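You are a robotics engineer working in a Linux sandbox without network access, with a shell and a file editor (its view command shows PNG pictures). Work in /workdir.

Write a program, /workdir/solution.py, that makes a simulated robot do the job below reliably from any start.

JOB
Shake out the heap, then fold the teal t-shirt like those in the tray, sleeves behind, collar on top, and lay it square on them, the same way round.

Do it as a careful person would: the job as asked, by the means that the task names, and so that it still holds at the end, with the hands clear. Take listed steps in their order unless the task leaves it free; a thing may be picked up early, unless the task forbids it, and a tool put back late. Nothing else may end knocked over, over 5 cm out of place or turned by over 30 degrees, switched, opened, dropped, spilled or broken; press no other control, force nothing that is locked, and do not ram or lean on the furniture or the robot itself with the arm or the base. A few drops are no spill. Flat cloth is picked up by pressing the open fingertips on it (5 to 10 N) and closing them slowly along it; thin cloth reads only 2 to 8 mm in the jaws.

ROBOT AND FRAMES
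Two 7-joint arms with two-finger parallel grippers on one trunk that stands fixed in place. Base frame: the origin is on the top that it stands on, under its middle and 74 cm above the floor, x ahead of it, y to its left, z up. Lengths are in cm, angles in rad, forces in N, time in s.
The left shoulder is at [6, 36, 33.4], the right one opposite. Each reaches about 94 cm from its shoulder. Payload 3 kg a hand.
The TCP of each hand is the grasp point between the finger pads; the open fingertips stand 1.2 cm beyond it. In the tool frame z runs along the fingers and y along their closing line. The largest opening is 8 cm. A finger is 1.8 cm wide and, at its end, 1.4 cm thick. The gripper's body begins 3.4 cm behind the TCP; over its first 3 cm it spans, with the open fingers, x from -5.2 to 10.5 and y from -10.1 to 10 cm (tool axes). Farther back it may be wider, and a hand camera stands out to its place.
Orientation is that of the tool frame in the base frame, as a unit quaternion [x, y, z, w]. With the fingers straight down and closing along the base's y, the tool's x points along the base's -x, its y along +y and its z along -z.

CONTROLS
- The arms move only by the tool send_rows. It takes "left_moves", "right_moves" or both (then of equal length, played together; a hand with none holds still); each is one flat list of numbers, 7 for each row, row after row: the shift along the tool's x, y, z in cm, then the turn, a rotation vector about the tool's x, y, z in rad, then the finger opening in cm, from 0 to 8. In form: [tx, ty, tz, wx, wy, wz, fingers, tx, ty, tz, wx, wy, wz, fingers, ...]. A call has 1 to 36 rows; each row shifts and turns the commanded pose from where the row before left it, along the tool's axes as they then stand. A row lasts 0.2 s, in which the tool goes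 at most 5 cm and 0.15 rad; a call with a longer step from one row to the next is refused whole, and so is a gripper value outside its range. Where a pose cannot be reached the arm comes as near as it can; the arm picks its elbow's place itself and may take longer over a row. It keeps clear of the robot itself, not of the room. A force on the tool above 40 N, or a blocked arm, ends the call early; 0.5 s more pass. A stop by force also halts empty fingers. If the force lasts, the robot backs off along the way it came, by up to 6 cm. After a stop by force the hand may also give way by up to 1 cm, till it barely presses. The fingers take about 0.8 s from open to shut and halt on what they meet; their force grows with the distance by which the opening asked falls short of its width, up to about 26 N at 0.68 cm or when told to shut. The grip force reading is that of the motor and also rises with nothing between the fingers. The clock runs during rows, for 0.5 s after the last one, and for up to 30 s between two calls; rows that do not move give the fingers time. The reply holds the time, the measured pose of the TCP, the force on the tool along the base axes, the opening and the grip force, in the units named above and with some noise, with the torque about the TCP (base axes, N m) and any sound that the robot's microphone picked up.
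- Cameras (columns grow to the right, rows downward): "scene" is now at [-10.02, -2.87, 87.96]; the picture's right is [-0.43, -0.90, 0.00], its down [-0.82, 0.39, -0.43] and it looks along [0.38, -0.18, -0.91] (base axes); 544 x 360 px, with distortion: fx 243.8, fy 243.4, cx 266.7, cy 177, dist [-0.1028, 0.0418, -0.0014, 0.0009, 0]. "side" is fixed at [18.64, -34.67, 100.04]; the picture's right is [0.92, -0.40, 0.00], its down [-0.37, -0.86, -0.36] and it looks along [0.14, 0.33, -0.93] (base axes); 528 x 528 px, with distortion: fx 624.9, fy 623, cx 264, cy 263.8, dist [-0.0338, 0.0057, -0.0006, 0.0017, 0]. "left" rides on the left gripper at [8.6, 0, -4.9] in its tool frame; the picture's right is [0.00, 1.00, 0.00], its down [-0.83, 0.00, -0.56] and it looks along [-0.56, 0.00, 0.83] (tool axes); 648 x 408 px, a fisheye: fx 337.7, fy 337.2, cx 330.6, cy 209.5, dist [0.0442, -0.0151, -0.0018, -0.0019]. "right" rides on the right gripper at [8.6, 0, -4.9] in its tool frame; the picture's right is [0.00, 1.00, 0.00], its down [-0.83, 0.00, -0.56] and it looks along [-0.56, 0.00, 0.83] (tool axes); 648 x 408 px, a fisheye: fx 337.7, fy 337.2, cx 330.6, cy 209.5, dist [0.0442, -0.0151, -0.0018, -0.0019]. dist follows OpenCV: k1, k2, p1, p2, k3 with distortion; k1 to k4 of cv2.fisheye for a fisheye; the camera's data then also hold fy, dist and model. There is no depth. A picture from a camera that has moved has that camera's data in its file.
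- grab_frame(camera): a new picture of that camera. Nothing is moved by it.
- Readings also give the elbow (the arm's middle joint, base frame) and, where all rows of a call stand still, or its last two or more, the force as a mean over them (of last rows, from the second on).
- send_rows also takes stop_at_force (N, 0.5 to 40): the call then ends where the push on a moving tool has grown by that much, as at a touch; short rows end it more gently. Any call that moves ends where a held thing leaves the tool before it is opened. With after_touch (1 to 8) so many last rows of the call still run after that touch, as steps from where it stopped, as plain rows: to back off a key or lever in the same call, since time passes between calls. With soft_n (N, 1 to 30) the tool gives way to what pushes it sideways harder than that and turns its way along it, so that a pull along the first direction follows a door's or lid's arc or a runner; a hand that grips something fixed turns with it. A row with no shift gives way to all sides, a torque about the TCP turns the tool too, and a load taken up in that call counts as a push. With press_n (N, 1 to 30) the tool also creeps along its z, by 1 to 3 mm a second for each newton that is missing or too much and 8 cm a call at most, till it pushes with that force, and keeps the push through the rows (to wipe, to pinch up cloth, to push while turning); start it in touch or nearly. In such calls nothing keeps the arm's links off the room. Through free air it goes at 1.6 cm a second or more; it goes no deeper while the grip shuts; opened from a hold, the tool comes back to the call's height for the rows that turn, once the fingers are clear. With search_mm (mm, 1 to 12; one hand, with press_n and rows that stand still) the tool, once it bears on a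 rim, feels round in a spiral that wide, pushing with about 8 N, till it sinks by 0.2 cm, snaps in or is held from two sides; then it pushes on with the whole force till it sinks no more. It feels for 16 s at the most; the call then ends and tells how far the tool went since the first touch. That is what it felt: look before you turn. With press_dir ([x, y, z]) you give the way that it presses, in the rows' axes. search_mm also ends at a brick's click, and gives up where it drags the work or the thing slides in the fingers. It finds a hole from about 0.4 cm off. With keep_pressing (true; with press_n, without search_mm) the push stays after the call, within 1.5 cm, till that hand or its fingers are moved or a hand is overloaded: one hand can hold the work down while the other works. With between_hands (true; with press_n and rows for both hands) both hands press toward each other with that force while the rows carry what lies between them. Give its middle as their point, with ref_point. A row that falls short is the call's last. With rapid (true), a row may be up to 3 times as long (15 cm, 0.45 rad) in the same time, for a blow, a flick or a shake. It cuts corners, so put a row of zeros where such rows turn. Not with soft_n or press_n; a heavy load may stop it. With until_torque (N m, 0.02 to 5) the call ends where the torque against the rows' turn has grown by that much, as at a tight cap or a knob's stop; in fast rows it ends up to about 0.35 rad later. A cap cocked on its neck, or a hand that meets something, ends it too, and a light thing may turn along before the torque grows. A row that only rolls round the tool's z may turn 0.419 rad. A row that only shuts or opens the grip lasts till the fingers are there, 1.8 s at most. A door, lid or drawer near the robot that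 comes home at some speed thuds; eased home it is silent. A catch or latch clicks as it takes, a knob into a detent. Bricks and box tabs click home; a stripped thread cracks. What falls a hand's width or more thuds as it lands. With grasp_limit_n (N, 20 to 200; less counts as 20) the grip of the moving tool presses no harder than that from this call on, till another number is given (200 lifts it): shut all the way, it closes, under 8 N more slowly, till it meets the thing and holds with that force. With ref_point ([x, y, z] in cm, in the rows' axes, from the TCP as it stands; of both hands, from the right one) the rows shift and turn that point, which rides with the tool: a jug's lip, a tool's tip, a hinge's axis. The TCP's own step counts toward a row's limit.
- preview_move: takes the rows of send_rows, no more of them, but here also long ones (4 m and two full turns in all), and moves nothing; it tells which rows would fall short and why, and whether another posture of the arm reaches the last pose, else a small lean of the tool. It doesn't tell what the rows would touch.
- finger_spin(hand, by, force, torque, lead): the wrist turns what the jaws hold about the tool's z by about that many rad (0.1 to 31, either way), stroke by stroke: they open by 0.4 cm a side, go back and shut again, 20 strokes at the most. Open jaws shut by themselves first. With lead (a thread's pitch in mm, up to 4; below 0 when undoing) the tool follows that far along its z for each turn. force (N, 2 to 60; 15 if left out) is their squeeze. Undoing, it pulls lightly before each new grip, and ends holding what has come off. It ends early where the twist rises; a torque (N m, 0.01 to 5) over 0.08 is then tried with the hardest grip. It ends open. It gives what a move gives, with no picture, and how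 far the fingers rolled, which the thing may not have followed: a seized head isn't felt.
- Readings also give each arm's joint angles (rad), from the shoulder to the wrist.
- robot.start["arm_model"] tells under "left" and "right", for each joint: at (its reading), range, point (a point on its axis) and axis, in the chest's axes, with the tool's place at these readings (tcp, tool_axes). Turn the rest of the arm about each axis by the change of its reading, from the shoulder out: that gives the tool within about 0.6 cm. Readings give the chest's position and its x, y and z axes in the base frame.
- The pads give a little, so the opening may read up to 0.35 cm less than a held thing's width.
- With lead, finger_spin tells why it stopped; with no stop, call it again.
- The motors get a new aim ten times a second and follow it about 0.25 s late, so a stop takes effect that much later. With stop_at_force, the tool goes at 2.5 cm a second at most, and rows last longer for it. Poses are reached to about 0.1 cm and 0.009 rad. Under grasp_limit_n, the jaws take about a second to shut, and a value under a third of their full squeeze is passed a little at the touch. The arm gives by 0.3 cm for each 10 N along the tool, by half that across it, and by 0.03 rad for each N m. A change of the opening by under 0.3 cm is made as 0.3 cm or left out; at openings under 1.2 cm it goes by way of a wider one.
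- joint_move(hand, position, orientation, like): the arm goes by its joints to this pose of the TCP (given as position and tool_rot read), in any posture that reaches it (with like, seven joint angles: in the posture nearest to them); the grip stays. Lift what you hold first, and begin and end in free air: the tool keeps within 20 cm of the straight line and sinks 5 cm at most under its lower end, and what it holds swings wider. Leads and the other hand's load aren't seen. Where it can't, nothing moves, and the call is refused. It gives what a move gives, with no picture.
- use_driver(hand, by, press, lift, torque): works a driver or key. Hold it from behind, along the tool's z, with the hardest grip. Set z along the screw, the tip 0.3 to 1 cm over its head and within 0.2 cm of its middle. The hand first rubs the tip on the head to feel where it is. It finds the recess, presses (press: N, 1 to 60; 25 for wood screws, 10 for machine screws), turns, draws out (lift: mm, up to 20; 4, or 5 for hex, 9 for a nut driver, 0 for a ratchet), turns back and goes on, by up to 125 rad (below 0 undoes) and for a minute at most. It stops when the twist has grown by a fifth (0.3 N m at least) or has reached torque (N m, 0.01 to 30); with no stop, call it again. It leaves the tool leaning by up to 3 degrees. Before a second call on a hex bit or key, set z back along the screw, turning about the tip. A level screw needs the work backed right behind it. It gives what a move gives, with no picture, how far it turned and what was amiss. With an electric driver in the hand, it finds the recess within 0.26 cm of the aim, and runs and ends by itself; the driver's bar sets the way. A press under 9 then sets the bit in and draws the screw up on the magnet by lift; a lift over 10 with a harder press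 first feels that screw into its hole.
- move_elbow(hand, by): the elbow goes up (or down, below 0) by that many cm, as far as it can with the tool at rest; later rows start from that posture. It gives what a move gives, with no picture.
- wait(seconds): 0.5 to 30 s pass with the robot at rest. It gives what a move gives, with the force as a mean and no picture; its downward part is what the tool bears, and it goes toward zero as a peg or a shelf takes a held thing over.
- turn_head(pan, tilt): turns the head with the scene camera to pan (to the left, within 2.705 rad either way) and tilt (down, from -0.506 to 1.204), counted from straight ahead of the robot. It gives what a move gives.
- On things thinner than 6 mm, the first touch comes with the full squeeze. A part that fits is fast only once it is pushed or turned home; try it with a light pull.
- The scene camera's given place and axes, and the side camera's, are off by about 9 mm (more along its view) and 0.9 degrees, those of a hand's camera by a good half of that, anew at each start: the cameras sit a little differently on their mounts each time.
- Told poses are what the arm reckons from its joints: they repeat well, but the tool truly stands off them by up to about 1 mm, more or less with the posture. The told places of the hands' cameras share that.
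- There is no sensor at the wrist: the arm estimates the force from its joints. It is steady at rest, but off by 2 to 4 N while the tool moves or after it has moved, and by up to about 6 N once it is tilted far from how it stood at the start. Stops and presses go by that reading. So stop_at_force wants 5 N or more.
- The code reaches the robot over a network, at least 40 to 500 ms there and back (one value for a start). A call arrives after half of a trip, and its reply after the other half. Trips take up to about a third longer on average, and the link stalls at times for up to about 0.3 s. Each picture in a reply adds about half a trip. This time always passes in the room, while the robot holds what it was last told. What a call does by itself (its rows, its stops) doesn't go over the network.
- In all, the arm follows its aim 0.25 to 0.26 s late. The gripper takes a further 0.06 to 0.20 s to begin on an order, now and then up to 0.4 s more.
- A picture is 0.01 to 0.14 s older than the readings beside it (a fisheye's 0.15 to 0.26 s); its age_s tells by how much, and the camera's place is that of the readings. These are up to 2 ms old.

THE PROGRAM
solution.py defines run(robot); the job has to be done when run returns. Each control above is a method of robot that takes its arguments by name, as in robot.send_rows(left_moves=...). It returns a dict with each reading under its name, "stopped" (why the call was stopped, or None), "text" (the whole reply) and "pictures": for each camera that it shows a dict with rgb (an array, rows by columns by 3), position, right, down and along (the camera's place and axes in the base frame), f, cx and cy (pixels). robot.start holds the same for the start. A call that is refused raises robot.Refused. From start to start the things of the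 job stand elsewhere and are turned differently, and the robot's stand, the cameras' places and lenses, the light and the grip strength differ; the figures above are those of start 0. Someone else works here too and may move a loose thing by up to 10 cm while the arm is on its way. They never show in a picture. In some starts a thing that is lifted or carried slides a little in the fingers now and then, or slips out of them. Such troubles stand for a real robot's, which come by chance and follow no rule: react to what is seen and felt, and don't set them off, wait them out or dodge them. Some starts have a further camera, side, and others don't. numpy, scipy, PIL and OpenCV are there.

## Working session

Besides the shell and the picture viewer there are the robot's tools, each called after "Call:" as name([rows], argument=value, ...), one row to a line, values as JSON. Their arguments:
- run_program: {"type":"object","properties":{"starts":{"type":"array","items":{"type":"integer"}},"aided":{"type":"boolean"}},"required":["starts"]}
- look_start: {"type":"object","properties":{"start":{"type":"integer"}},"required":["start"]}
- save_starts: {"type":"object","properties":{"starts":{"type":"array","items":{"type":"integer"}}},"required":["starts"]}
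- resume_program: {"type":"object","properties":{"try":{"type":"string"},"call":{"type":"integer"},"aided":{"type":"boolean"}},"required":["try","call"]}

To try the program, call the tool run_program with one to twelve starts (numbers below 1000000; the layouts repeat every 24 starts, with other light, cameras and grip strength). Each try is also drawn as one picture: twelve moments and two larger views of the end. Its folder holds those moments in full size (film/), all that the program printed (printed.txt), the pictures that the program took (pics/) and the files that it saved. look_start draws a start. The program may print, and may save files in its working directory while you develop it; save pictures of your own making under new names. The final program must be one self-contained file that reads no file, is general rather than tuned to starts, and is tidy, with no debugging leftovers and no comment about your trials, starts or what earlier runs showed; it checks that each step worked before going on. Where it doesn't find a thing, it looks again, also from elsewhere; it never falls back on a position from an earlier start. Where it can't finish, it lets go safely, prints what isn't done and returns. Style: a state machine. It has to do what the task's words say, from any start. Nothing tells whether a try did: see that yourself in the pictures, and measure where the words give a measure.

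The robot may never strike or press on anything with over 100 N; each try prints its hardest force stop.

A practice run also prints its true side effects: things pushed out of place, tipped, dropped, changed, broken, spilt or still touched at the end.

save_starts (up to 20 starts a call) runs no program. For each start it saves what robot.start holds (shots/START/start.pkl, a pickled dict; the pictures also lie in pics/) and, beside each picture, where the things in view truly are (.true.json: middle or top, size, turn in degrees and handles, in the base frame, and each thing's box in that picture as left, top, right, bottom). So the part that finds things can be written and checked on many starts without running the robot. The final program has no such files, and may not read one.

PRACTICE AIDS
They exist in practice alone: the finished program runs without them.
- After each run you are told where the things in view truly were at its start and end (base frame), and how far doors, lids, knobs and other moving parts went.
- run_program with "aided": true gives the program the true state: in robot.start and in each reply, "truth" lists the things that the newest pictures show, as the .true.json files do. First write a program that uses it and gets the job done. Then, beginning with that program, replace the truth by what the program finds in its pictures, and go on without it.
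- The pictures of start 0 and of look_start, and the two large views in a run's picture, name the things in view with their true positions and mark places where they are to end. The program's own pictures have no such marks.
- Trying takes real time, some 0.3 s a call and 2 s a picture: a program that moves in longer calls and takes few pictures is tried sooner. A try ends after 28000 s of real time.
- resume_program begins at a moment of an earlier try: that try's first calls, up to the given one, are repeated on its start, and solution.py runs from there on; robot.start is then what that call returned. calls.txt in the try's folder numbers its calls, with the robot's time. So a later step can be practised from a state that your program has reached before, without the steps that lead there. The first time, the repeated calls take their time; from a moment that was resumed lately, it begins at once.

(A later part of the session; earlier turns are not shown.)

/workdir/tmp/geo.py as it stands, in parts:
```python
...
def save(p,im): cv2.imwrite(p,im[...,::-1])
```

```bash
cd /workdir && sed -n 1,420p dev/job.py
```

```text
def find_neck(patch, origin, angle):
    """Refines where the neckline of a shirt with this hem lies: its dip and the misfit."""
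    origin, angle, misfit = patch.fit(NECK_SHAPE, origin, angle)
    return local_frame(origin, angle)[0](NECK_DIP), misfit


def box_of(patch, angle):
    """The rectangle round a folded shirt that points about this way: middle, angle, width and length."""
    to_local = local_frame(patch.middle, angle)[1]
    uv = to_local(patch.outline)
    low, high = uv[:, 1].min(), uv[:, 1].max()
    flanks = uv[(uv[:, 1] > low + 4) & (uv[:, 1] < high - 4)]
    lines = [np.polyfit(*flanks[flanks[:, 0] * s > 0].T[::-1], 1) for s in (1, -1)]
    slope, offset = np.mean(lines, 0)
    origin = local_frame(patch.middle, angle)[0]([offset, 0])
    to_base, to_local = local_frame(origin, angle + np.arctan(slope))
    low, high = np.quantile(to_local(patch.outline)[:, 1], [0.02, 0.98])
    return to_base([0, (low + high) / 2]), wrap(angle + np.arctan(slope)), lines[0][1] - lines[1][1], high - low


def calibrate(sightings, guess):
    """The camera's shift and turn on its bracket, and the place of a mark, from its pixels in several pictures."""
    def misfit(p):
        errors = [project(picture, p[6:], p[:6]) - pixel for picture, pixel in sightings]
        return np.concatenate([np.ravel(errors) / 0.6, p[:3] / [0.3, 0.3, 0.7], p[3:6] / 0.006, (p[6:] - guess) / 2.0])
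    p = least_squares(misfit, [0, 0, 0, 0, 0, 0, *guess], x_scale=[1, 1, 1, 0.02, 0.02, 0.02, 1, 1, 1]).x
    log("calibrate", p[:3], p[3:6] * 57.3, p[6:], misfit(p)[:2 * len(sightings)] * 0.6)  #D
    return p[:6], p[6:]


# ---------------------------------------------------------------- the job

PARKED = np.array([44.0, -48.0, 28.0, 0.6, 0.0, 0.0])
APART = {"left": np.array([46.0, 24.0, 26.0, -0.8, 0.0, 0.0]), "right": np.array([46.0, -34.0, 26.0, 0.8, 0.0, 0.0])}
NEAREST = 21.0               # both hands can work side by side from this far ahead
HELD_GAP = 0.1               # the jaws read at least this with cloth in them
MOST_HANGS = 6
TIME_LIMIT = 1500.0
TIME_LIMIT = 330.0  #D


class Setback(Exception):
    """A step did not work out."""


class Miss(Setback):
    """A step did not get started: the shirt lies as it did."""


def clearance(poses):
    """How near the two arms come to each other, as seen from above."""
    left, right = (np.vstack([np.linspace(SHOULDER[s], poses[s][:3] - HAND_LENGTH * finger_axis(poses[s][4:]), 16),
                              poses[s][:3]])[:, :2] for s in SIDES)
    return np.linalg.norm(left[:, None] - right, axis=-1).min()


def tightness(stops):
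    """By how much the arms pass nearer to each other between these stops than is safe or than they stand at the ends."""
    gaps = [clearance({s: a[s] + share * (b[s] - a[s]) for s in SIDES})
            for a, b in zip(stops, stops[1:]) for share in np.linspace(0, 1, 9)]
    return max(round(min(26.0, gaps[0], gaps[-1]) - min(gaps) - 1.0), 0)


def approach(side, pose, rise):
    """A pose this much higher, moved away from the shoulder as far as the arm needs."""
    outward = unit(pose[:2] - SHOULDER[side][:2])
    options = [pose + [*(shift * outward), rise, 0, 0, 0] for shift in range(20)]
    return min(options, key=lambda p: round(max(pose_strain(side, p) - pose_strain(side, pose), 0), 1))


def bar_poses(x, y, z, angle, half, lean=0.0):
    """Both hands facing each other across the point x, y, z, the line between them square to angle."""
    across = heading(angle + np.pi / 2)
    splay = np.clip((11.5 - half) / 20, 0, 0.3)
    poses = {}
    for side in SIDES:
        out = SIGN[side] * across
        poses[side] = easy_pose(side, [*([x, y] + half * out), z], angle - SIGN[side] * np.pi / 2,
                                [x, y] - half * out, lean=lean * heading(angle) - splay * out)
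    return poses


def facing(left, right):
    """Pinch spots for two hands that face each other and close across the line between them."""
    angle = angle_of(left - right) - np.pi / 2
    return {"left": (left, wrap(angle) - np.pi / 2), "right": (right, wrap(angle) + np.pi / 2)}


def cramped(spots):
    """Grows as a hand has to work nearer to its own shoulder."""
    return -min(np.linalg.norm(spots[s][0] - SHOULDER[s][:2]) for s in SIDES)


def pairings(a, b):
    """The ways to share two points between the hands without crossing the arms, the roomiest first."""
    return sorted((facing(left, right) for left, right in ((a, b), (b, a)) if left[1] - right[1] > -8), key=cramped)


class Job:
    """Each state does one step, checks it and returns the next state."""

    def __init__(self, robot):
        self.robot = robot
        self.arms = Arms(robot)
        self.mount = np.zeros(6)
        self.pile_middle = self.pile_angle = self.pile_size = self.pile_print = None
        self.pile_top = 4.0
        self.lane = 0.0                     # y of the line along which the shirt is laid out
        self.edge = NEAREST + 43.0          # x at which the table ends
        self.sight = self.shirt = None      # the newest view with the shirt in it, and its patch there
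        self.axis = None                    # its hem's middle and the way to its collar
        self.handle = None                  # a corner to hang it from, and the way inward from there
        self.grips = None                   # where the hands let go of it last
        self.front_up = False
        self.hangs = self.lays = self.pulls = self.misses = 0
        self.done = False

    @property
    def near(self):
        """The x at which the hem is to lie."""
        return np.clip(self.edge - 43.0, NEAREST, NEAREST + 4.0)

    # ------------------------------------------------------------ moving

    def move(self, paths, **options):
        if not self.arms.move(paths, **options):
            raise Setback(self.arms.read["stopped"] or "a pose was out of reach")

    def route(self, paths):
        """A way through free air into these paths: together, one hand first or by parting. None if there is none."""
        now = {s: self.arms.pose(s) for s in SIDES}
        goal = {s: paths[s][0] if s in paths else now[s] for s in SIDES}
        leads = [[], [{**now, "right": goal["right"]}], [{**now, "left": goal["left"]}]]
        if len(paths) == 2:
            leads += [[APART], [{**now, "right": APART["right"]}, APART, {**APART, "left": goal["left"]}]]
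        for lead in sorted(leads, key=lambda stops: tightness([now, *stops, goal])) if len(paths) == 2 else leads[:1]:
            way = {s: [stop[s] for stop in lead] + list(paths[s]) for s in paths}
            if self.arms.can_move(way):
                if len(paths) == 2 and (lead or tightness([now, *lead, goal])): log("route", len(lead), [tightness([now, *l, goal]) for l in leads])  #D
                return way
        log("no route", {s: np.round(p[-1], 2).tolist() for s, p in paths.items()}, self.arms.preview(paths)[:400])  #D
        return None

    def travel(self, paths, **options):
        way = self.route(paths)
        if way is None:
            raise Miss("there is no way for the arms")
        self.move(way, **options)

    def pinch_paths(self, spots, height):
        paths = {}
        for side, (point, yaw) in spots.items():
            other = next((p for s, (p, _) in spots.items() if s != side), None)
            low = easy_pose(side, [*point, height], yaw, other, level=True)
            high = approach(side, low, 12.0)
            paths[side] = [easy_pose(side, high[:3], yaw, other, lean=low[4:]), approach(side, low, 3.0), low]
        return paths

    def pinch(self, choices, opening, height=2.2):
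        """Pinches the cloth at the first set of spots within reach."""
        for spots in choices:
            way = self.route(self.pinch_paths(spots, height))
            if way is not None:
                break
        else:
            raise Miss("no place to pinch is within reach")
        self.move(way, opening=opening)
        settle = [opening] * (3 + int((height - 2.2) * 3))
        if not self.arms.fingers(spots, settle + list(np.linspace(opening, 0, 7)[1:]) + [0, 0], press_n=7):
            raise Miss("the pinch was stopped")
        say(self.arms, "pinched")  #D
        if min(self.arms.gap(s) for s in spots) < HELD_GAP:
            raise Miss("the pinch caught no cloth")

    def check_hold(self, sides):
        if min(self.arms.gap(s) for s in sides) < HELD_GAP:
            raise Setback("the cloth has left the fingers")

    def lift(self, sides, rise):
        self.move({s: [approach(s, self.arms.pose(s), rise)] for s in sides})

    def release(self, sides, opening=3.5):
        self.arms.fingers(sides, [opening] * 4)
        self.lift(sides, 10.0)

    def shake(self, sides):
        self.move({s: [self.arms.pose(s) - [0, 0, d, 0, 0, 0] for d in (9, 9, 0, 0)] * 2 for s in sides},
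                  step=14.0, rapid=True, rest=1)
        self.check_hold(sides)

    def bar(self):
        """The station of the two hands: x, y, z, angle, half their span and lean."""
        left, right = (self.arms.pose(s) for s in SIDES)
        across = left[:2] - right[:2]
        angle = wrap(angle_of(across) - np.pi / 2)
        return np.array([*(left + right)[:3] / 2, angle, np.linalg.norm(across) / 2, (left + right)[4:] @ heading(angle) / 2])

    def bar_paths(self, stations, step):
        chain, samples = np.vstack([self.bar(), stations]), []
        for a, b in zip(chain, chain[1:]):
            length = np.linalg.norm(b[:3] - a[:3]) + abs(b[3] - a[3]) * b[4] + abs(b[4] - a[4])
            samples += list(np.linspace(a, b, int(max(length / step, abs(b[3] - a[3]) / 0.12)) + 2)[1:])
        poses = [bar_poses(*station) for station in samples]
        return {s: [p[s] for p in poses] for s in SIDES}

    def carry(self, stations, step=4.6, **options):
        """Takes both hands through these stations as if they held a bar."""
        self.move(self.bar_paths(stations, step), **options)

    def let_go(self):
        """Sets down whatever the hands still hold, in the middle of the table, and lifts them clear."""
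        arms = self.arms
        for side in SIDES:
            if arms.opening[side] < 1 and (arms.gap(side) < HELD_GAP or arms.pose(side)[2] < 6):
                arms.fingers([side], [4.0] * 4)
        holding = [s for s in SIDES if arms.opening[s] < 1]
        for side in SIDES:
            if side not in holding and arms.pose(side)[2] < 12:
                arms.move({side: [approach(side, arms.pose(side), 10.0)]})
        if len(holding) == 2:
            half = self.bar()[4]
            arms.move(self.bar_paths([(58, self.lane, 36, 0, half, 0), (32, self.lane, 5, 0, half, 0)], 4.6))
        elif holding:
            side, free = holding[0], SIDES[1 - SIDES.index(holding[0])]
            arms.move({free: [APART[free] + [0, 14 * SIGN[free], 0, 0, 0, 0]]})
            arms.move({side: [easy_pose(side, [44, -6 + SIGN[side] * y, z], -SIGN[side] * np.pi / 2)
                              for y, z in ((-18, 46), (18, 6))]})
        if holding:
            arms.fingers(holding, [4.0] * 4)
            arms.move({s: [approach(s, arms.pose(s), 10.0)] for s in holding})

    # ------------------------------------------------------------ looking

    def view(self, side, plane):
        reply = self.robot.grab_frame(camera=side)
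        truth(reply)  #D
        return TopView(reply["pictures"][side], plane, self.mount)

    def look(self, target, height, plane=0.4, yaw=0.0, slant=0.0):
        self.travel({"left": [viewing_pose("left", target, height, yaw, slant)], "right": [PARKED]}, opening=8.0, rest=1)
        self.arms.raise_elbows()
        return self.view("left", plane)

    def loose_patch(self, view, least=150):
        """The largest teal patch that is not the pile."""
        for patch in view.patches:
            if patch.area > least and (np.linalg.norm(patch.middle - self.pile_middle) > 14 or patch.area > 600):
                return patch
        return None

    def find_shirt(self, near, height=60.0):
        """Looks at the shirt from above; where it is missed or cut off, looks again from elsewhere."""
        places, patch = [(30.0, -22.0), (55.0, -22.0), (30.0, 12.0), (55.0, 12.0)], None
        for _ in range(6):
            self.sight = self.look(near, height)
            patch = self.loose_patch(self.sight)
            if patch is not None:
                middle = (patch.points.min(0) + patch.points.max(0)) / 2
                if not patch.cut or np.linalg.norm(middle - near) < 1.5:
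                    break
                near, height = middle, 62.0
            elif places:
                near = np.array(places.pop(0))
        if patch is None:
            raise Setback("the shirt is not to be seen")
        self.shirt = patch
        return patch

    def pile_patch(self, view):
        """The patch that looks like a folded shirt with its print on top."""
        piles = [p for p in view.patches if 250 < p.area < 560 and p.motif_area > 8 and not p.cut
                 and p.area > 0.9 * cv2.contourArea(cv2.convexHull(p.outline.astype(np.float32)))]
        return max(piles, key=lambda p: p.middle[1], default=None)

    def find_pile(self, near):
        """Looks at the pile from straight above, searching for it first if need be."""
        tries = [(near, 38.0), (near, 58.0), ((52.0, 30.0), 58.0), ((34.0, 30.0), 58.0), ((44.0, 0.0), 58.0)]
        while tries:
            target, height = tries.pop(0)
            view = self.look(target, height, self.pile_top - 0.7)
            patch = self.pile_patch(view)
            if patch is not None and height < 40:
                break
            if patch is not None:
                tries.insert(0, (patch.middle, 38.0))
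        else:
            raise Setback("the pile is not to be seen")
        angle = angle_of(patch.motif.mean(0) - patch.middle)
        for _ in range(3):
            self.pile_middle, angle, *self.pile_size = box_of(patch, angle)
        self.pile_angle, self.pile_print = angle, patch.motif.mean(0)
        log("pile", self.pile_middle, np.degrees(angle), np.array(self.pile_size), patch.area, patch.motif.mean(0) - self.pile_middle)  #D
        return patch

    # ------------------------------------------------------------ states

    def survey(self):
        """Finds the pile, and learns from its print how the hand camera sits."""
        mark = self.find_pile(np.array([45.0, 36.0])).motif.mean(0)
        sightings = []
        for shift, height, yaw, slant in ((0, 24, -1.5, 0.8), (0, 24, 1.5, 0.8), (0, 38, 0, 0), (-20, 30, 0, 0), (-8, 58, 0, 0)):
            view = self.look(self.pile_middle + [0, shift], height, self.pile_top, yaw, slant)
            patch = self.pile_patch(view)
            if patch is not None and np.linalg.norm(patch.motif.mean(0) - mark) < 4.5:
                spot = np.array([*patch.motif.mean(0), view.height])
                sightings.append((view.picture, project(view.picture, spot, self.mount)))
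        if len(sightings) < 3:
            raise Setback("the pile did not stay in view")
        self.mount, mark = calibrate(sightings, np.array([*mark, self.pile_top]))
        self.pile_top = mark[2]
        corners = local_frame(self.pile_middle, self.pile_angle)[0]([(-9.5, -11.5), (-9.5, 11.5)])
        self.lane = min(corners[:, 1].min() - 31.0, -4.0)
        log("lane", self.lane)  #D
        self.find_shirt(np.array([34.0, self.lane - 10]), 55.0)
        return self.shake_out

    def shake_out(self):
        """Shakes the shirt by one corner and draws it out over the table."""
        corners = [c[:2] for c in self.shirt.corners()[:5]]
        corners = corners[self.misses % len(corners):] + corners
        corners = [self.handle] + corners if self.handle else corners
        self.handle = self.grips = None
        self.pinch([{"left": (p + 2.0 * d, wrap(angle_of(d), middle_yaw("left", p), np.pi))} for p, d in corners], 4.5)
        self.hangs, self.lays = self.hangs + 1, 0
        self.lift(["left"], 10.0)
        self.move({"left": [easy_pose("left", [44, -18, 56], -np.pi / 2)]})
        self.arms.raise_elbows()
        self.shake(["left"])
        self.move({"left": [easy_pose("left", [44, y, z], -np.pi / 2) for y, z in ((-27, 49), (-14, 39), (2, 25), (16, 10))]})
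        self.check_hold(["left"])
        return self.take_end

    def take_end(self):
        """Takes the end that hung lowest with the other hand; if the shirt hung doubled, hangs it anew from there."""
        hand = self.arms.pose("left")[:2]
        for attempt, distance in enumerate((34, 28, 34, 22)):
            self.travel({"right": [viewing_pose("right", hand - [0, distance], 36.0, 1.2, other=hand)]}, opening=8.0, rest=1)
            patch = self.loose_patch(self.view("right", 0.8), 40)
            if patch is None:
                continue
            end = patch.outline[np.argmax(np.linalg.norm(patch.outline - hand, axis=1))]
            inward = unit(patch.points[np.linalg.norm(patch.points - end, axis=1) < 4].mean(0) - end)
            log("tail", end, inward)  #D
            if np.linalg.norm(end - hand) < 33:
                self.release(["left"])
                self.travel({"right": [PARKED]})
                self.shirt, self.handle = patch, (end, inward)
                return self.shake_out
            point = end + (1.8 + 0.5 * attempt) * inward
            try:
                self.pinch([{"right": (point, wrap(angle_of(hand - point), np.pi / 2))}], 4.5)
            except Miss:
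                self.release(["right"])
                continue
            self.check_hold(SIDES)
            return self.open_out
        raise Setback("the shirt's end could not be taken")

    def lay(self, slack, widest, track):
        """Lifts the shirt by the two held corners, shakes it and lays it down along a track of (x, z)."""
        self.lays, self.pulls = self.lays + 1, 0
        x, y, z, angle, half, _ = self.bar()
        taut = min(half + slack, widest)
        lane = self.lane - max(taut - 22.5, 0)
        self.carry([(np.clip(x, 32, 52), y, z + 9, angle, half, 0), (50, lane, 43, 0, taut, 0)], rest=1)
        self.check_hold(SIDES)
        self.arms.raise_elbows()
        self.shake(SIDES)
        say(self.arms, "up")  #D
        stations = [(x, lane, z, 0, taut, 0) for x, z in track]
        self.carry(stations[:1], rest=3)
        self.carry(stations[1:], rest=1)
        say(self.arms, "laid")  #D
        self.check_hold(SIDES)
        self.grips = [self.arms.pose(s)[:2] for s in SIDES]
        self.release(SIDES)
        self.arms.raise_elbows()
        self.misses = 0

    def open_out(self):
        """Lays the shirt, held at two far corners, toward the robot, so that its other corners show."""
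        self.lay(1.5, 26.0, [(self.near + 41.7, 37.0), (self.near + 7.7, 3.0)])
        return self.inspect

    def inspect(self):
        """Looks at how the shirt lies and chooses what to do with it."""
        patch = self.find_shirt(np.array([self.near + 22, self.lane]))
        self.edge = self.sight.table_end(self.lane)
        origin, angle, misfit = find_hem(patch)
        neck, neck_misfit = find_neck(patch, origin, angle)
        skew, length = local_frame(origin, angle)[1](neck)
        log("inspect area", patch.area, "cut", patch.cut, "hem", origin, np.degrees(wrap(angle)), misfit, "neck", skew, length, neck_misfit, "motif", patch.motif_area, "edge", self.edge)  #D
        self.axis, self.front_up = (origin, wrap(angle)), patch.motif_area > 4
        if misfit < 0.75 and not self.front_up and abs(wrap(angle)) < 0.25:
            shoulders = local_frame(origin, angle_of(neck - origin))[0]([(10, 38.5), (-10, 38.5)])
            flat = (misfit < 0.6 and neck_misfit < 1.0 and abs(skew) < 3 and -0.6 < length - NECK_DIP[1] < 2.2
                    and patch.depth(shoulders).min() > 0 and min(self.sleeve_tip(s)[0] for s in (1, -1)) > 21.0)
            if flat and -2 < origin[0] - self.near < 4:
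                self.axis = origin, angle_of(neck - origin)
                return self.fold_left
            if origin[0] > self.near + 2 and self.pulls < 2 and self.misses < 3:
                return self.draw_flat
        if self.lays > 4 or self.misses > 2 or (misfit > 0.75 and self.grips is None):
            return self.shake_out
        return self.take_corners if misfit > 0.75 else self.take_sleeves

    def take_corners(self):
        """Takes the corner that hung lowest and the held one that is the sleeves' span from it."""
        across = heading(angle_of(self.grips[0] - self.grips[1]) + np.pi / 2)
        corners = [(p + (1.7 + 0.5 * self.misses) * d, sharp) for p, d, sharp in self.shirt.corners()]
        held = [min(corners, key=lambda c: np.linalg.norm(c[0] - grip) - 3 * c[1])[0] for grip in self.grips]
        corners.sort(key=lambda c: -abs((c[0] - held[0]) @ across) - 4 * c[1])
        pairs = [(min(held, key=lambda h: abs(np.linalg.norm(h - p) - 45)), p) for p, _ in corners]
        self.pinch([spots for a, b in pairs if np.linalg.norm(a - b) > 22 for spots in pairings(a, b)][:4], 4.0)
        return self.lay_out

    def take_sleeves(self):
        """Takes the shirt's left sleeve with the left hand and its right one with the other; else hangs it anew."""
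```

Call:
resume_program(try="028_start15", call=56, aided=true)

```text
start 15: the program ran to its end; ended at 148 s after 26 calls; force stops 0; side effects: none; picture: runs/031_start15/film.png
truly, at the start (base frame, cm): teal t-shirt middle [30.5, -32.7, 3.2], its own corners (two of the hem, then the upper outer ends) [[38.1, -30.5, 0.1], [31.3, -32.9, 0.1], [23.5, -24.2, 0.1], [37.6, -38.9, 0.1]], the middle of its top edge [21.8, -32.3, 0.5], 21% lying open
truly, at the end (base frame, cm): teal t-shirt middle [52.5, -7.2, 0.7], its own corners (two of the hem, then the upper outer ends) [[30.8, -22.9, 0.2], [32.4, 9.3, 0.2], [62.6, 15.7, 0.4], [63.9, -32.1, 0.2]], the middle of its top edge [56.4, -7.3, 0.5], 77% lying open; folded teal t-shirt middle [50.5, 36.2, 3.5], turned 99.0 degrees; folded teal t-shirt middle [49.4, 35.1, 1.4], turned 97.0 degrees; t-shirt tray middle [50.1, 35.7, 1.2], turned 98.0 degrees
```

```bash
cd /workdir && sed -n 420,600p dev/job.py
```

```text
        """Takes the shirt's left sleeve with the left hand and its right one with the other; else hangs it anew."""
        origin, angle = self.axis
        to_base = local_frame(origin, angle)[0]
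        side = -1 if self.front_up or abs(angle) > 2.0 else 1
        inset = (1.0 + 0.3 * self.misses) * np.array([1.6, 0.7])
        left, right = (to_base((self.sleeve_tip(s) - inset) * [s, 1]) for s in (side, -side))
        if left[1] - right[1] < 5:
            inward = unit(right - left)
            self.handle = left - 2.0 * inward, inward
            return self.shake_out
        self.pinch([facing(left, right)], 4.0)
        return self.lay_out

    def lay_out(self):
        """Lays the shirt, held by its sleeves, away from the robot: hem first and back up."""
        end = np.clip(self.edge - 2.5, 59.0, 65.0)
        self.lay(0.8, 23.4, [(end - 31.0, 37.0), (end - 9.0, 15.0), (end - 3.5, 9.0), (end, 3.0)])
        return self.inspect

    def hem_corner(self, side):
        """Where to pinch a corner of the hem: side 1 is to the left of the way to the collar, -1 to the right."""
        to_base = local_frame(*self.axis)[0]
        inward = unit(to_base([-side, 1]) - to_base([0, 0]))
        outside = to_base([side * HEM_CORNER[0], 0]) - 2 * inward
        corner = self.shirt.outline[np.argmin(np.linalg.norm(self.shirt.outline - outside, axis=1))]
        return corner + (1.5 + 0.5 * self.misses) * inward

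    def sleeve_tip(self, side):
        """The outermost point of a sleeve: how far it lies to its side and up from the hem."""
        uv = local_frame(*self.axis)[1](self.shirt.outline) * [side, 1]
        return uv[np.argmax(uv @ [1, 0.45])]

    def draw_flat(self):
        """Draws the hem along the table to its place, which takes the slack out of the shirt."""
        self.pinch([facing(self.hem_corner(1), self.hem_corner(-1))], 3.0)
        self.pulls += 1
        x, y, _, angle, half, _ = self.bar()
        self.carry([(x - 1, y, 2.8, angle, half, 0), (self.near + 1.3, self.shirt.middle[1], 2.8, 0, half, 0)], 2.0, rest=1)
        self.check_hold(SIDES)
        self.release(SIDES, 3.0)
        self.misses = 0
        return self.inspect

    def fold_side(self, side):
        """Folds one side with its sleeve onto the back."""
        origin, angle = self.axis
        to_base = local_frame(origin, angle)[0]
        crease = self.pile_size[0] / 2 + 0.6
        far, near = SIDES[::side]
        inset = 0.4 * self.misses
        grips = {far: self.sleeve_tip(side) - [1.5 + inset, 1.0], near: np.array([14.4 - inset, 1.6 + inset])}
        log("side", side, grips[far])  #D
        self.pinch([{s: (to_base(grips[s] * [side, 1]), angle) for s in SIDES}], 3.5)
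        paths = {}
        for hand in SIDES:
            (u, v), short = grips[hand], 1.7 if hand == far else 1.2
            flap = u - crease
            paths[hand] = [np.array([*to_base([side * (crease + a * flap + b * short), v]), z + c * flap, angle, 0, 0])
                           for a, b, z, c in ((0.6, 0, 1.5, 0.6), (-0.1, 0.2, 1.5, 0.75), (-0.7, 0.7, 2, 0.4), (-1, 1, 2.8, 0))]
        self.move(paths, step=2.5, rest=1)
        self.check_hold(SIDES)
        self.release(SIDES, 3.0)
        self.misses = 0

    def fold_left(self):
        self.fold_side(1)
        return self.fold_right

    def fold_right(self):
        """Makes sure that the left side lies folded, and folds the right one."""
        origin, angle = self.axis
        patch = self.find_shirt(origin + 22 * heading(angle), 56.0)
        origin, angle, misfit = patch.fit(HALF_FOLDED_SHAPE, origin, angle)
        reach = local_frame(origin, angle)[1](patch.outline)[:, 0].max()
        log("half", origin - self.axis[0], np.degrees(angle - self.axis[1]), misfit, reach)  #D
        if misfit > 0.9 or reach > self.pile_size[0] / 2 + 3.5:
            raise Setback("the left side is not folded in")
        self.axis = origin, angle
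        self.fold_side(-1)
        return self.fold_hem

    def measure(self, near, height):
        """Looks at the partly folded shirt: finds its near end, and tells its width, length and what sticks out."""
        patch = self.find_shirt(near, height)
        middle, angle, width, length = box_of(patch, self.axis[1])
        to_base, to_local = local_frame(middle, angle)
        u, v = to_local(patch.outline).T
        start = np.median(v[(np.abs(u) < 7.5) & (v < 0)])
        self.axis = to_base([0, start]), angle
        log("measure", *self.axis, "width", width, "length", v.max() - start, "out", np.abs(u).max() - width / 2)  #D
        return width, v.max() - start, np.abs(u).max() - width / 2

    def fold_hem(self):
        """Makes sure that both sides lie folded, and folds the hem up to the shoulders."""
        width, length, sticking_out = self.measure(self.axis[0] + 22 * heading(self.axis[1]), 56.0)
        if abs(width - self.pile_size[0] - 1.5) > 2.3 or abs(length - NECK_PEAK[1]) > 3 or sticking_out > 2.0:
            raise Setback("the sides are not folded neatly")
        origin, angle = self.axis
        to_base = local_frame(origin, angle)[0]
        half, inset = width / 2 - 2.0, 1.5 + 0.4 * self.misses
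        self.pinch([facing(to_base([half, inset]), to_base([-half, inset]))], 4.5, 2.6)
        end = min(2 * (length - self.pile_size[1]) - 5.0, length - 3.7)
        arc = [(0.15, 8, 0), (0.35, 13, 0), (0.57, 13.5, -0.1), (0.8, 9, -0.25), (1.0, 4.2, -0.3)]
        self.carry([(*to_base([0, a * end]), z, angle, half, lean) for a, z, lean in arc], 3.0, rest=1)
        say(self.arms, "landed")  #D
        self.check_hold(SIDES)
        self.release(SIDES, 3.5)
        self.axis, self.misses = (to_base([0, length / 2]), angle), 0
        return self.stack

    def stack(self):
        """Lifts the packet by its fold and lays it on the pile, turned over so that the collar is on top."""
        self.find_pile(self.pile_middle)
        width, length, sticking_out = self.measure(self.axis[0] + 11 * heading(self.axis[1]), 38.0)
        if abs(width - self.pile_size[0] - 2.0) > 2.5 or abs(length - self.pile_size[1] - 2.0) > 3 or sticking_out > 2.0:
            raise Setback("the hem is not folded up neatly")
        origin, angle = self.axis
        to_base = local_frame(origin, angle)[0]
        half = width / 2 - 2.0
        self.pinch([facing(to_base([half, 2.0]), to_base([-half, 2.0]))], 5.0, 3.0)
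        self.carry([(*to_base([0, v]), z, angle, half, 0) for v, z in ((3, 8), (9, 18), (14, 25), (14, 31))], 3.5)
        self.check_hold(SIDES)
        to_base = local_frame(self.pile_middle, self.pile_angle)[0]
        def over_pile(v, z, lean):
            return (*to_base([0, v]), self.pile_top + 0.9 + z, self.pile_angle, half, lean)
        self.carry([over_pile(-14.5, 25.5, -0.3)], 3.5, rest=2)
        self.check_hold(SIDES)
        self.carry([over_pile(*p) for p in ((-13.5, 21.5, -0.3), (-9, 17.5, -0.3), (-2.2, 10.5, -0.2), (3.5, 5, -0.1), (8.6, 3.2, 0))], 2.5, rest=1)
        say(self.arms, "stacked")  #D
        self.arms.fingers(SIDES, [3.5] * 3)
        self.carry([over_pile(9.9, 4.4, 0), over_pile(9.9, 10, 0)], 2.0)
        return self.check

    def check(self):
        view = self.look(self.pile_middle, 42.0, self.pile_top + 2.0)
        patch = min(view.patches, key=lambda p: np.linalg.norm(p.middle - self.pile_middle))
        to_local = local_frame(self.pile_middle, self.pile_angle)[1]
        uv = to_local(patch.outline)
        log("check", uv.min(0), uv.max(0), patch.area, patch.motif_area, to_local(patch.motif.mean(0)) if patch.motif_area else 0, to_local(self.pile_print), np.array(self.pile_size))  #D
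        pb = local_frame(self.pile_middle, self.pile_angle)[0]  #D
        self.move({"left": [np.array([*pb([-18, 0]), 16, self.pile_angle + 0.9, *(heading(self.pile_angle + 1.57) * 0.3)])]}, rest=1); self.robot.grab_frame(camera="left")  #D
        self.travel({"left": [APART["left"] + [0, -20, 5, 0, 0, 0]]})
        self.done = True
        return None

    def recover(self, state, trouble):
        """Frees the hands after a step that failed and chooses where to go on."""
        self.misses += 1
        self.let_go()
        self.arms.raise_elbows()
        if self.shirt is None:
            return self.survey
        if isinstance(trouble, Miss) and self.misses < 4 and state in (self.fold_right, self.fold_hem, self.stack):
            return state
        if not isinstance(trouble, Miss):
            self.grips = None
        return self.inspect


def run(robot):
    job = Job(robot)
    state = job.survey
    while state is not None and job.hangs <= MOST_HANGS and job.arms.read["clock"] < TIME_LIMIT:
        say(job.arms, "STATE " + state.__name__)  #D
        try:
            state = state()
        except (Setback, robot.Refused) as trouble:
            log("SETBACK", trouble)  #D
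            state = job.recover(state, trouble)
```

```bash
cd /workdir && cat dev/vision.py dev/dbg.py build.sh exp.py
```

```text
# ---------------------------------------------------------------- seeing

CAMERA_AT = np.array([8.6, 0.0, -4.9])
CLEAR_ROWS = 0.70            # share of a hand picture that lies above the fingers
CLEAR_MIDDLE = 0.435         # angle between the fingers and the middle of that share
MAP_LOW, MAP_HIGH, MAP_SCALE = np.array([4.0, -56.0]), np.array([78.0, 72.0]), 5.0


def project(picture, points, mount=np.zeros(6)):
    """Pixels of base-frame points in a hand picture; mount is the camera's shift and turn on its bracket."""
    axes = np.array([picture["right"], picture["down"], picture["along"]])
    d = ((points - np.asarray(picture["position"])) @ axes.T - mount[:3]) @ Rotation.from_rotvec(mount[3:]).as_matrix()
    radius = np.maximum(np.hypot(d[..., 0], d[..., 1]), 1e-9)
    angle = np.arctan2(radius, d[..., 2])
    scale = angle * np.polyval([*picture["dist"][::-1], 1.0], np.minimum(angle, 1.3) ** 2) / radius
    return np.stack([picture["cx"] + picture["f"] * d[..., 0] * scale,
                     picture["cy"] + picture["fy"] * d[..., 1] * scale], -1)


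def to_map(points):
    return (np.asarray(points) - MAP_LOW) * MAP_SCALE


def from_map(cells):
    return np.asarray(cells) / MAP_SCALE + MAP_LOW


def local_frame(origin, angle):
    """Functions between base points and (to the left, ahead) coordinates of a pose on the table."""
    axes = np.array([heading(angle + np.pi / 2), heading(angle)])
    return lambda uv: np.asarray(uv) @ axes + origin, lambda xy: (np.asarray(xy) - origin) @ axes.T


def dense(corners, spacing=0.5):
    """Evenly spaced points along a chain of corners."""
    corners = np.asarray(corners, float)
    run = np.concatenate([[0], np.cumsum(np.linalg.norm(np.diff(corners, axis=0), axis=1))])
    at = np.arange(0, run[-1], spacing)
    return np.column_stack([np.interp(at, run, c) for c in corners.T])


class Patch:
    """One teal region of a top view."""

    def __init__(self, teal, white, unseen):
        self.mask = ndimage.binary_fill_holes(teal)
        self.points = from_map(np.argwhere(self.mask))
        self.area = len(self.points) / MAP_SCALE ** 2
        self.middle = self.points.mean(0)
        self.cut = bool((ndimage.binary_dilation(self.mask, iterations=2) & unseen).any())
        self.motif = from_map(np.argwhere(self.mask & ~teal & white))
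        self.motif_area = len(self.motif) / MAP_SCALE ** 2
        cells = self.mask.astype(np.uint8)
        self.depths = (cv2.distanceTransform(cells, cv2.DIST_L2, 5)
                       - cv2.distanceTransform(1 - cells, cv2.DIST_L2, 5)) / MAP_SCALE
        ring = max(cv2.findContours(cells, cv2.RETR_EXTERNAL, cv2.CHAIN_APPROX_NONE)[0], key=len)[:, 0, ::-1]
        ring = ndimage.gaussian_filter1d(from_map(ring), 1.2, axis=0, mode="wrap")
        self.outline = dense(np.vstack([ring, ring[:1]]), 0.25)

    def depth(self, points):
        """How far inside the outline the points lie; below zero outside."""
        return ndimage.map_coordinates(self.depths, to_map(np.atleast_2d(points)).T, order=1, mode="nearest")

    def corners(self):
        """Corners that stick out, as (point, direction inward, sharpness in rad), the sharpest first."""
        ring = self.outline
        sharp = np.zeros(len(ring))
        for n in (6, 14):
            back, ahead = unit(np.roll(ring, n, 0) - ring), unit(np.roll(ring, -n, 0) - ring)
            bulges = self.depth((np.roll(ring, n, 0) + np.roll(ring, -n, 0)) / 2) > 0
            sharp += np.where(bulges, np.pi - np.arccos(np.clip(np.sum(back * ahead, 1), -1, 1)), 0) / 2
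        peaks = np.flatnonzero((sharp == ndimage.maximum_filter1d(sharp, 21, mode="wrap")) & (sharp > 0.6))
        return [(ring[i], unit(back[i] + ahead[i]), sharp[i]) for i in peaks[np.argsort(-sharp[peaks])]]

    def fit(self, shape, origin, angle):
        """Lays a chain of points on the outline, from a first guess: origin, angle and the mean misfit."""
        def misfit(p):
            return self.depth(local_frame(p[:2], p[2])[0](shape))
        p = least_squares(misfit, [*origin, angle], loss="soft_l1", f_scale=0.5, x_scale=[1, 1, 0.05], max_nfev=15).x
        return p[:2], p[2], float(np.abs(misfit(p)).mean())


class TopView:
    """A hand picture redrawn as seen from straight above a level plane."""

    def __init__(self, picture, height, mount):
        self.picture, self.height = picture, height
        size = ((MAP_HIGH - MAP_LOW) * MAP_SCALE).astype(int)
        ground = from_map(np.moveaxis(np.indices(size), 0, -1))
        pixels = project(picture, np.dstack([ground, np.full(size, height)]), mount).astype(np.float32)
        rows, columns = picture["rgb"].shape[:2]
        unseen = (pixels < 1).any(-1) | (pixels[..., 0] > columns - 2) | (pixels[..., 1] > CLEAR_ROWS * rows)
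        rgb = cv2.remap(picture["rgb"], pixels[..., 0], pixels[..., 1], cv2.INTER_LINEAR).astype(np.float32)
        rgb = cv2.GaussianBlur(rgb, (0, 0), 0.9) + 1.0
        seen = rgb[~unseen][::7]
        spread = np.ptp(seen, axis=1) / seen.mean(1)
        grey = np.median(seen[spread <= max(0.25, np.quantile(spread, 0.2))], axis=0)
        self.rgb = rgb = rgb / grey
        tint = ((rgb[..., 1] + rgb[..., 2]) / 2 - rgb[..., 0]) / rgb.sum(-1)
        teal = ndimage.binary_opening((tint > 0.075) & (rgb[..., 1] > 1.15 * rgb[..., 0]) & ~unseen, iterations=2)
        white = rgb[..., 0] > 1.5 * np.median(rgb[teal, 0]) if teal.any() else teal
        self.brown = ndimage.binary_opening((tint < -0.05) & ~unseen, iterations=1)
        self.unseen = unseen
        labels, count = ndimage.label(teal)
        areas = ndimage.sum_labels(teal, labels, np.arange(1, count + 1)) / MAP_SCALE ** 2
        self.patches = [Patch(labels == i + 1, white, unseen) for i in np.argsort(-areas)[:4] if areas[i] > 40]

    def table_end(self, lane):
        """How far ahead the table reaches along this line, as far as the view shows."""
        row, first = to_map([45.0, lane - 20]).astype(int)
        beyond = (self.brown | self.unseen)[row:, first:first + int(40 * MAP_SCALE)].mean(1) > 0.3
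        return 45.0 + np.argmax(np.append(beyond, True)) / MAP_SCALE


def viewing_pose(side, target, height, yaw=0.0, slant=0.0, other=None):
    """A pose whose camera, at this height, has the target in the middle, seen at this slant or as near it as is easy."""
    poses = []
    for angle in slant + np.arange(0, 0.7, 0.04):
        pose = np.array([0, 0, 0, yaw, *(heading(yaw) * (angle - CLEAR_MIDDLE))])
        camera = [*(np.asarray(target[:2]) - heading(yaw) * height * np.tan(min(angle, 1.0))), height]
        pose[:3] = camera - tool_matrix(pose) @ CAMERA_AT
        poses.append(pose)
    return min(poses, key=lambda p: round(pose_strain(side, p, other), 1))


# ---------------------------------------------------------------- the shirt's shape

# Half the outline of the flat shirt: to the side of its middle line, and up from the hem.
HEM_CORNER, ARMPIT, CUFF_LOW, CUFF_HIGH = (15.5, 0.0), (15.6, 25.3), (19.5, 25.0), (23.8, 33.5)
SHOULDER_END, NECK_PEAK, NECK_DIP = (13.0, 39.5), (5.1, 43.0), (0.0, 40.8)


def both_sides(half):
    points = dense(half, 1.0)
    return np.vstack([points, points * [-1, 1]])


HEM_SHAPE = both_sides([(0.5, 0), HEM_CORNER, (HEM_CORNER[0], 18.0)])
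NECK_SHAPE = both_sides([(11.0, 40.4), NECK_PEAK, (3.0, 41.3), NECK_DIP])
HALF_FOLDED_SHAPE = np.vstack([HEM_SHAPE[HEM_SHAPE[:, 0] < 3], NECK_SHAPE[NECK_SHAPE[:, 0] < 6]])


def find_hem(patch):
    """The best place for the hem and the sides above it: the hem's middle, the way to the collar, the misfit."""
    guesses = []
    for angle in np.arange(0, 2 * np.pi, 0.1):
        to_base, to_local = local_frame(patch.middle, angle)
        u, v = to_local(patch.outline).T
        band = u[(v > v.min() + 4) & (v < v.min() + 16)]
        if len(band):
            origin = to_base([(band.min() + band.max()) / 2, v.min() + 0.5])
            guesses.append((np.abs(patch.depth(local_frame(origin, angle)[0](HEM_SHAPE))).mean(), angle, origin))
    guesses.sort(key=lambda g: g[0])
    return min((patch.fit(HEM_SHAPE, origin, angle) for _, angle, origin in guesses[:4]), key=lambda f: f[2])

_T0 = time.time()
def log(*a):
    with open("log.txt", "a") as f:
        print(*[np.round(x, 2).tolist() if isinstance(x, np.ndarray) else (round(float(x), 2) if isinstance(x, (float, np.floating)) else x) for x in a], file=f)
def say(g, tag):
    r = g.read
    log(f"[{tag}] t={r['clock']} real={time.time()-_T0:.0f}", *[f"{s[0].upper()} {np.round(g.pose(s),2).tolist()} gap={r[s+'_finger_gap']} F={r[s+'_contact_force']}" for s in SIDES])
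def truth(r, tag=""):
    for t in r.get("truth") or []:
        if t["name"] == "teal t-shirt":
            log("  TRUTH", tag, {k: t[k] for k in ("centre", "top_z", "own_corners", "neck", "lies_open") if k in t})
def snap(g, cam, tag=""):
    truth(g.robot.grab_frame(camera=cam), tag)
#!/bin/bash
cd /workdir
if [ "$1" = final ]; then cat dev/motion.py dev/vision.py dev/job.py | grep -v '#D$' > solution.py
else cat dev/motion.py dev/vision.py dev/job.py dev/dbg.py > solution.py; fi
python3 -m py_compile solution.py && wc -l solution.py
"""exp.py RUN START file : builds solution.py with the survey's results of that try and the experiment's run()."""
import sys,re,json
run,start,f=int(sys.argv[1]),sys.argv[2],sys.argv[3]
L=open(f'runs/{run:03d}_start{start}/log.txt').read().split('\n')
def arrs(l): return [json.loads(x) for x in re.findall(r'\[[^\]]*\]',l)]
c=arrs([l for l in L if l.startswith('calibrate')][0]); p=[l for l in L if l.startswith('pile')][-1]
lane=float([l for l in L if l.startswith('lane')][0].split()[1]); edge=float([l for l in L if l.startswith('inspect')][0].split()[-1])
ang=float(p.split(']')[1].split()[0])
src=''.join(open(f'dev/{n}.py').read() for n in('motion','vision','job','dbg'))
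src+=f'''
def restored(robot):
    job = Job(robot)
    job.mount = np.array({c[0]} + [a / 57.3 for a in {c[1]}]); job.pile_top = {c[2][2]}
    job.pile_middle = np.array({arrs(p)[0]}); job.pile_angle = np.radians({ang}); job.pile_size = {arrs(p)[1]}
    job.lane, job.edge = {lane}, {edge}
    job.arms.opening = {{s: 0.0 if g < 1 else g for s, g in job.arms.opening.items()}}
    return job
'''+open(f).read()
open('solution.py','w').write(src)
```

```bash
cd /workdir && cat runs/031_start15/log.txt; ls runs/031_start15/pics; cat tmp/mc.py
```

```text
  TRUTH (28.5, 37) {'centre': [28.1, -7.3, 25.0], 'top_z': 37.3, 'own_corners': [[29.9, -21.9, 3.8], [28.8, 8.4, 5.4], [28.4, 15.9, 35.6], [28.1, -32.3, 36.1]], 'neck': [30.8, -7.5, 26.6], 'lies_open': 0.14}
  TRUTH (52, 14.5) {'centre': [47.0, -7.3, 5.7], 'top_z': 14.5, 'own_corners': [[30.3, -21.5, 0.2], [31.2, 8.2, 0.2], [52.0, 15.6, 12.9], [51.9, -32.3, 13.4]], 'neck': [54.5, -7.6, 3.8], 'lies_open': 0.55}
  TRUTH (53, 6) {'centre': [47.5, -7.2, 1.8], 'top_z': 6.2, 'own_corners': [[30.3, -21.5, 0.2], [31.3, 8.3, 0.2], [53.1, 15.8, 4.5], [53.1, -32.3, 5.1]], 'neck': [56.0, -7.3, 0.2], 'lies_open': 0.58}
  TRUTH (57, 3.5) {'centre': [49.1, -7.2, 1.3], 'top_z': 4.9, 'own_corners': [[30.3, -21.5, 0.2], [31.3, 8.3, 0.2], [57.1, 15.8, 2.0], [57.1, -32.3, 2.5]], 'neck': [56.1, -7.3, 0.2], 'lies_open': 0.66}
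  TRUTH (62.5, 3) {'centre': [52.5, -7.3, 0.8], 'top_z': 3.2, 'own_corners': [[30.8, -22.7, 0.2], [32.7, 9.4, 0.2], [62.5, 15.7, 1.5], [62.6, -32.3, 2.1]], 'neck': [56.7, -7.3, 0.3], 'lies_open': 0.76}
V2
  TRUTH (62.5, 3) {'centre': [52.5, -7.2, 0.8], 'top_z': 3.1, 'own_corners': [[30.8, -22.7, 0.2], [32.7, 9.5, 0.2], [62.4, 16.0, 1.4], [62.4, -32.3, 1.9]], 'neck': [56.5, -7.2, 0.4], 'lies_open': 0.76}
V3
  TRUTH (53, 3) {'centre': [48.1, -7.2, 1.3], 'top_z': 5.4, 'own_corners': [[29.8, -22.5, 0.2], [32.1, 9.4, 0.2], [53.1, 15.8, 1.6], [53.2, -32.3, 2.0]], 'neck': [55.6, -7.1, 0.2], 'lies_open': 0.6}
  TRUTH (62.5, 2.5) {'centre': [52.5, -7.3, 0.8], 'top_z': 2.7, 'own_corners': [[30.8, -22.9, 0.2], [32.4, 9.3, 0.2], [62.6, 15.7, 1.0], [62.6, -32.3, 1.6]], 'neck': [56.4, -7.3, 0.6], 'lies_open': 0.77}
  TRUTH  {'centre': [52.5, -7.2, 0.7], 'top_z': 2.7, 'own_corners': [[30.8, -22.9, 0.2], [32.4, 9.3, 0.2], [62.6, 15.7, 0.4], [63.9, -32.1, 0.2]], 'neck': [56.4, -7.3, 0.5], 'lies_open': 0.77}
075_left.json
075_left.png
077_left.json
077_left.png
079_left.json
079_left.png
082_left.json
082_left.png
084_left.json
084_left.png
091_left.json
091_left.png
098_left.json
098_left.png
101_left.json
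101_left.png
104_left.json
104_left.png
import sys
from stage import *
# mc.py RUN start:n ... [box=] [res=] [c=] [z=]  top views from several starts
run=int(sys.argv[1]); opt=dict(a.split('=') for a in sys.argv[2:] if '=' in a)
box=tuple(map(int,opt.get('box','12,70,-36,26').split(','))); res=float(opt.get('res',8)); z=float(opt.get('z',0.4)); ims=[]
for a in sys.argv[2:]:
    if '=' in a: continue
    s,n=a.split(':'); f=glob.glob(f'/workdir/runs/{run:03d}_start{s}/pics/{int(n):03d}_*.png')[0]
    o=ortho(load(f),z,*box,res).astype(np.float32); g=o[...,1]; m=np.median(g[g>0])
    o=np.clip((o/m)**1.6*130,0,255).astype(np.uint8); cv2.putText(o,a,(4,16),0,.55,(255,255,0),2); ims.append(o)
sheet(ims,min(int(opt.get('c',3)),len(ims)))
```

```bash
cd /workdir && python3 -c "
from PIL import Image
ims=[Image.open(f'runs/031_start15/pics/{n}_left.png') for n in ['075','077','079','082','098','104']]
W,H=ims[0].size
o=Image.new('RGB',(W*2,H*3))
for i,im in enumerate(ims): o.paste(im,((i%2)*W,(i//2)*H))
o.save('tmp/o.png')"; grep -h "inspect\|laid\|TRUTH" runs/028_start15/log.txt | head -30
```

```text
  TRUTH  {'centre': [30.5, -32.7, 3.2], 'top_z': 11.1, 'own_corners': [[38.1, -30.5, 0.1], [31.3, -32.9, 0.1], [23.5, -24.2, 0.1], [37.6, -38.9, 0.1]], 'neck': [21.8, -32.3, 0.5], 'lies_open': 0.21}
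  TRUTH  {'centre': [30.5, -32.7, 3.2], 'top_z': 11.1, 'own_corners': [[38.1, -30.5, 0.1], [31.3, -32.9, 0.1], [23.5, -24.2, 0.1], [37.6, -38.9, 0.1]], 'neck': [21.8, -32.3, 0.5], 'lies_open': 0.21}
  TRUTH  {'centre': [30.5, -32.7, 3.2], 'top_z': 11.1, 'own_corners': [[38.1, -30.5, 0.1], [31.3, -32.9, 0.1], [23.5, -24.2, 0.1], [37.6, -38.9, 0.1]], 'neck': [21.8, -32.3, 0.5], 'lies_open': 0.21}
  TRUTH  {'centre': [30.5, -32.7, 3.2], 'top_z': 11.1, 'own_corners': [[38.1, -30.5, 0.1], [31.3, -32.9, 0.1], [23.5, -24.2, 0.1], [37.6, -38.9, 0.1]], 'neck': [21.8, -32.3, 0.5], 'lies_open': 0.21}
  TRUTH  {'centre': [30.5, -32.7, 3.2], 'top_z': 11.1, 'own_corners': [[38.1, -30.5, 0.1], [31.3, -32.9, 0.1], [23.5, -24.2, 0.1], [37.6, -38.9, 0.1]], 'neck': [21.8, -32.3, 0.5], 'lies_open': 0.21}
  TRUTH  {'centre': [30.5, -32.7, 3.2], 'top_z': 11.1, 'own_corners': [[38.1, -30.5, 0.1], [31.3, -32.9, 0.1], [23.5, -24.2, 0.1], [37.6, -38.9, 0.1]], 'neck': [21.8, -32.3, 0.5], 'lies_open': 0.21}
  TRUTH  {'centre': [30.5, -32.7, 3.2], 'top_z': 11.1, 'own_corners': [[38.1, -30.5, 0.1], [31.3, -32.9, 0.1], [23.5, -24.2, 0.1], [37.6, -38.9, 0.1]], 'neck': [21.8, -32.3, 0.5], 'lies_open': 0.21}
  TRUTH  {'centre': [30.5, -32.7, 3.2], 'top_z': 11.1, 'own_corners': [[38.1, -30.5, 0.1], [31.3, -32.9, 0.1], [23.5, -24.2, 0.1], [37.6, -38.9, 0.1]], 'neck': [21.8, -32.3, 0.5], 'lies_open': 0.21}
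  TRUTH  {'centre': [30.5, -32.7, 3.2], 'top_z': 11.1, 'own_corners': [[38.1, -30.5, 0.1], [31.3, -32.9, 0.1], [23.5, -24.2, 0.1], [37.6, -38.9, 0.1]], 'neck': [21.8, -32.3, 0.5], 'lies_open': 0.21}
  TRUTH  {'centre': [42.4, -6.7, 2.4], 'top_z': 10.2, 'own_corners': [[36.3, -29.1, 0.2], [40.7, -14.6, 4.3], [44.3, 16.3, 8.7], [50.3, -22.4, 1.4]], 'neck': [49.2, -3.1, 0.2], 'lies_open': 0.39}
[laid] t=79.3 real=662 L [28.66, 15.98, 2.97, -1.58, -0.0, 0.0] gap=0.38 F=[-0.3, 1.2, 2.2] R [28.6, -31.73, 3.07, 1.58, -0.3, -0.1] gap=0.38 F=[1.4, 1.9, -0.8]
[STATE inspect] t=82.7 real=684 L [29.49, 15.39, 13.0, -1.58, -0.0, 0.0] gap=3.48 F=[-0.3, 1.0, 0.8] R [30.51, -31.4, 13.04, 1.58, -0.3, -0.1] gap=3.48 F=[1.6, 0.1, -1.2]
  TRUTH  {'centre': [38.4, -7.5, 0.5], 'top_z': 2.3, 'own_corners': [[27.5, -32.9, 0.2], [45.6, -12.2, 1.7], [28.4, 16.4, 0.3], [59.1, -19.1, 0.3]], 'neck': [50.4, 5.6, 0.2], 'lies_open': 0.72}
inspect area 1055.2 cut False hem [55.9, -3.61] -167.61 1.66 neck 12.08 31.99 0.68 motif 0.0 edge 67.8
[laid] t=108.2 real=1038 L [64.93, 16.06, 3.0, -1.57, 0.0, 0.0] gap=0.38 F=[0.5, 2.7, 1.3] R [65.0, -30.83, 3.0, 1.57, 0.0, -0.0] gap=0.32 F=[1.0, -0.2, -2.9]
[STATE inspect] t=112.5 real=1084 L [64.9, 16.08, 13.02, -1.57, -0.0, -0.0] gap=3.48 F=[-0.2, 2.2, 0.3] R [65.0, -30.8, 12.99, 1.57, 0.0, -0.0] gap=3.51 F=[1.7, -0.5, -1.6]
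  TRUTH  {'centre': [56.6, -7.0, 0.8], 'top_z': 3.3, 'own_corners': [[38.0, -22.0, 0.2], [37.3, 8.5, 0.2], [65.2, 15.9, 0.8], [66.7, -32.1, 0.1]], 'neck': [62.8, -6.8, 0.2], 'lies_open': 0.74}
inspect area 1090.2 cut False hem [36.72, -6.35] -0.05 0.41 neck -2.93 -0.71 0.69 motif 0.0 edge 68.6
[STATE inspect] t=130.2 real=1177 L [26.33, 6.81, 12.45, -1.57, 0.0, -0.0] gap=2.99 F=[-0.8, 2.8, 0.5] R [27.78, -19.58, 12.42, 1.57, -0.25, -0.0] gap=2.99 F=[1.4, -0.7, -1.7]
  TRUTH  {'centre': [44.2, -7.8, 0.7], 'top_z': 3.1, 'own_corners': [[24.8, -23.3, 0.2], [24.8, 8.7, 0.6], [55.5, 14.8, 0.6], [54.0, -32.7, 0.1]], 'neck': [51.7, -7.2, 0.2], 'lies_open': 0.74}
inspect area 1092.52 cut False hem [24.4, -6.76] -1.96 0.29 neck 14.93 15.34 0.75 motif 0.0 edge 67.8
[laid] t=157.1 real=1437 L [65.11, 15.84, 3.07, -1.57, 0.0, 0.0] gap=0.43 F=[-0.3, -0.3, 1.5] R [64.92, -30.81, 2.88, 1.57, -0.0, -0.0] gap=0.35 F=[1.2, -1.2, -0.5]
[STATE inspect] t=160.1 real=1461 L [65.1, 15.93, 13.09, -1.57, 0.0, -0.0] gap=3.54 F=[0.9, 1.8, 0.1] R [64.83, -30.82, 12.84, 1.57, -0.01, -0.0] gap=3.45 F=[0.4, 0.0, -0.6]
  TRUTH  {'centre': [57.2, -7.2, 0.6], 'top_z': 2.5, 'own_corners': [[36.4, -23.0, 0.2], [37.4, 8.5, 0.2], [67.0, 16.4, 0.6], [66.2, -32.1, 0.1]], 'neck': [59.9, -7.2, 0.2], 'lies_open': 0.76}
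inspect area 1117.24 cut False hem [36.59, -6.87] -1.78 0.39 neck -1.36 -0.77 0.73 motif 0.0 edge 69.2
[STATE inspect] t=177.9 real=1580 L [26.17, 6.93, 12.62, -1.57, 0.0, 0.0] gap=3.02 F=[0.4, 1.8, 1.7] R [27.8, -20.45, 12.62, 1.57, -0.2, -0.1] gap=2.96 F=[2.0, -0.7, -1.4]
  TRUTH  {'centre': [45.0, -7.4, 0.6], 'top_z': 2.4, 'own_corners': [[24.3, -23.2, 0.2], [25.3, 7.7, 0.9], [56.0, 16.2, 0.9], [55.7, -32.0, 0.1]], 'neck': [48.0, -7.1, 0.2], 'lies_open': 0.75}
inspect area 1119.76 cut False hem [24.42, -6.83] -2.65 0.37 neck 0.95 -0.73 0.71 motif 0.0 edge 67.8
[laid] t=201.7 real=1757 L [64.94, 15.87, 2.96, -1.57, 0.0, -0.0] gap=0.43 F=[-0.5, 2.4, 0.2] R [65.02, -31.1, 3.02, 1.56, -0.0, -0.0] gap=0.35 F=[-0.6, 0.2, 0.0]
[STATE inspect] t=204.7 real=1781 L [64.94, 15.84, 12.93, -1.57, -0.0, -0.0] gap=3.54 F=[-0.7, 0.4, 1.1] R [64.89, -31.04, 12.98, 1.56, -0.01, -0.0] gap=3.54 F=[0.6, 0.4, -1.8]
```

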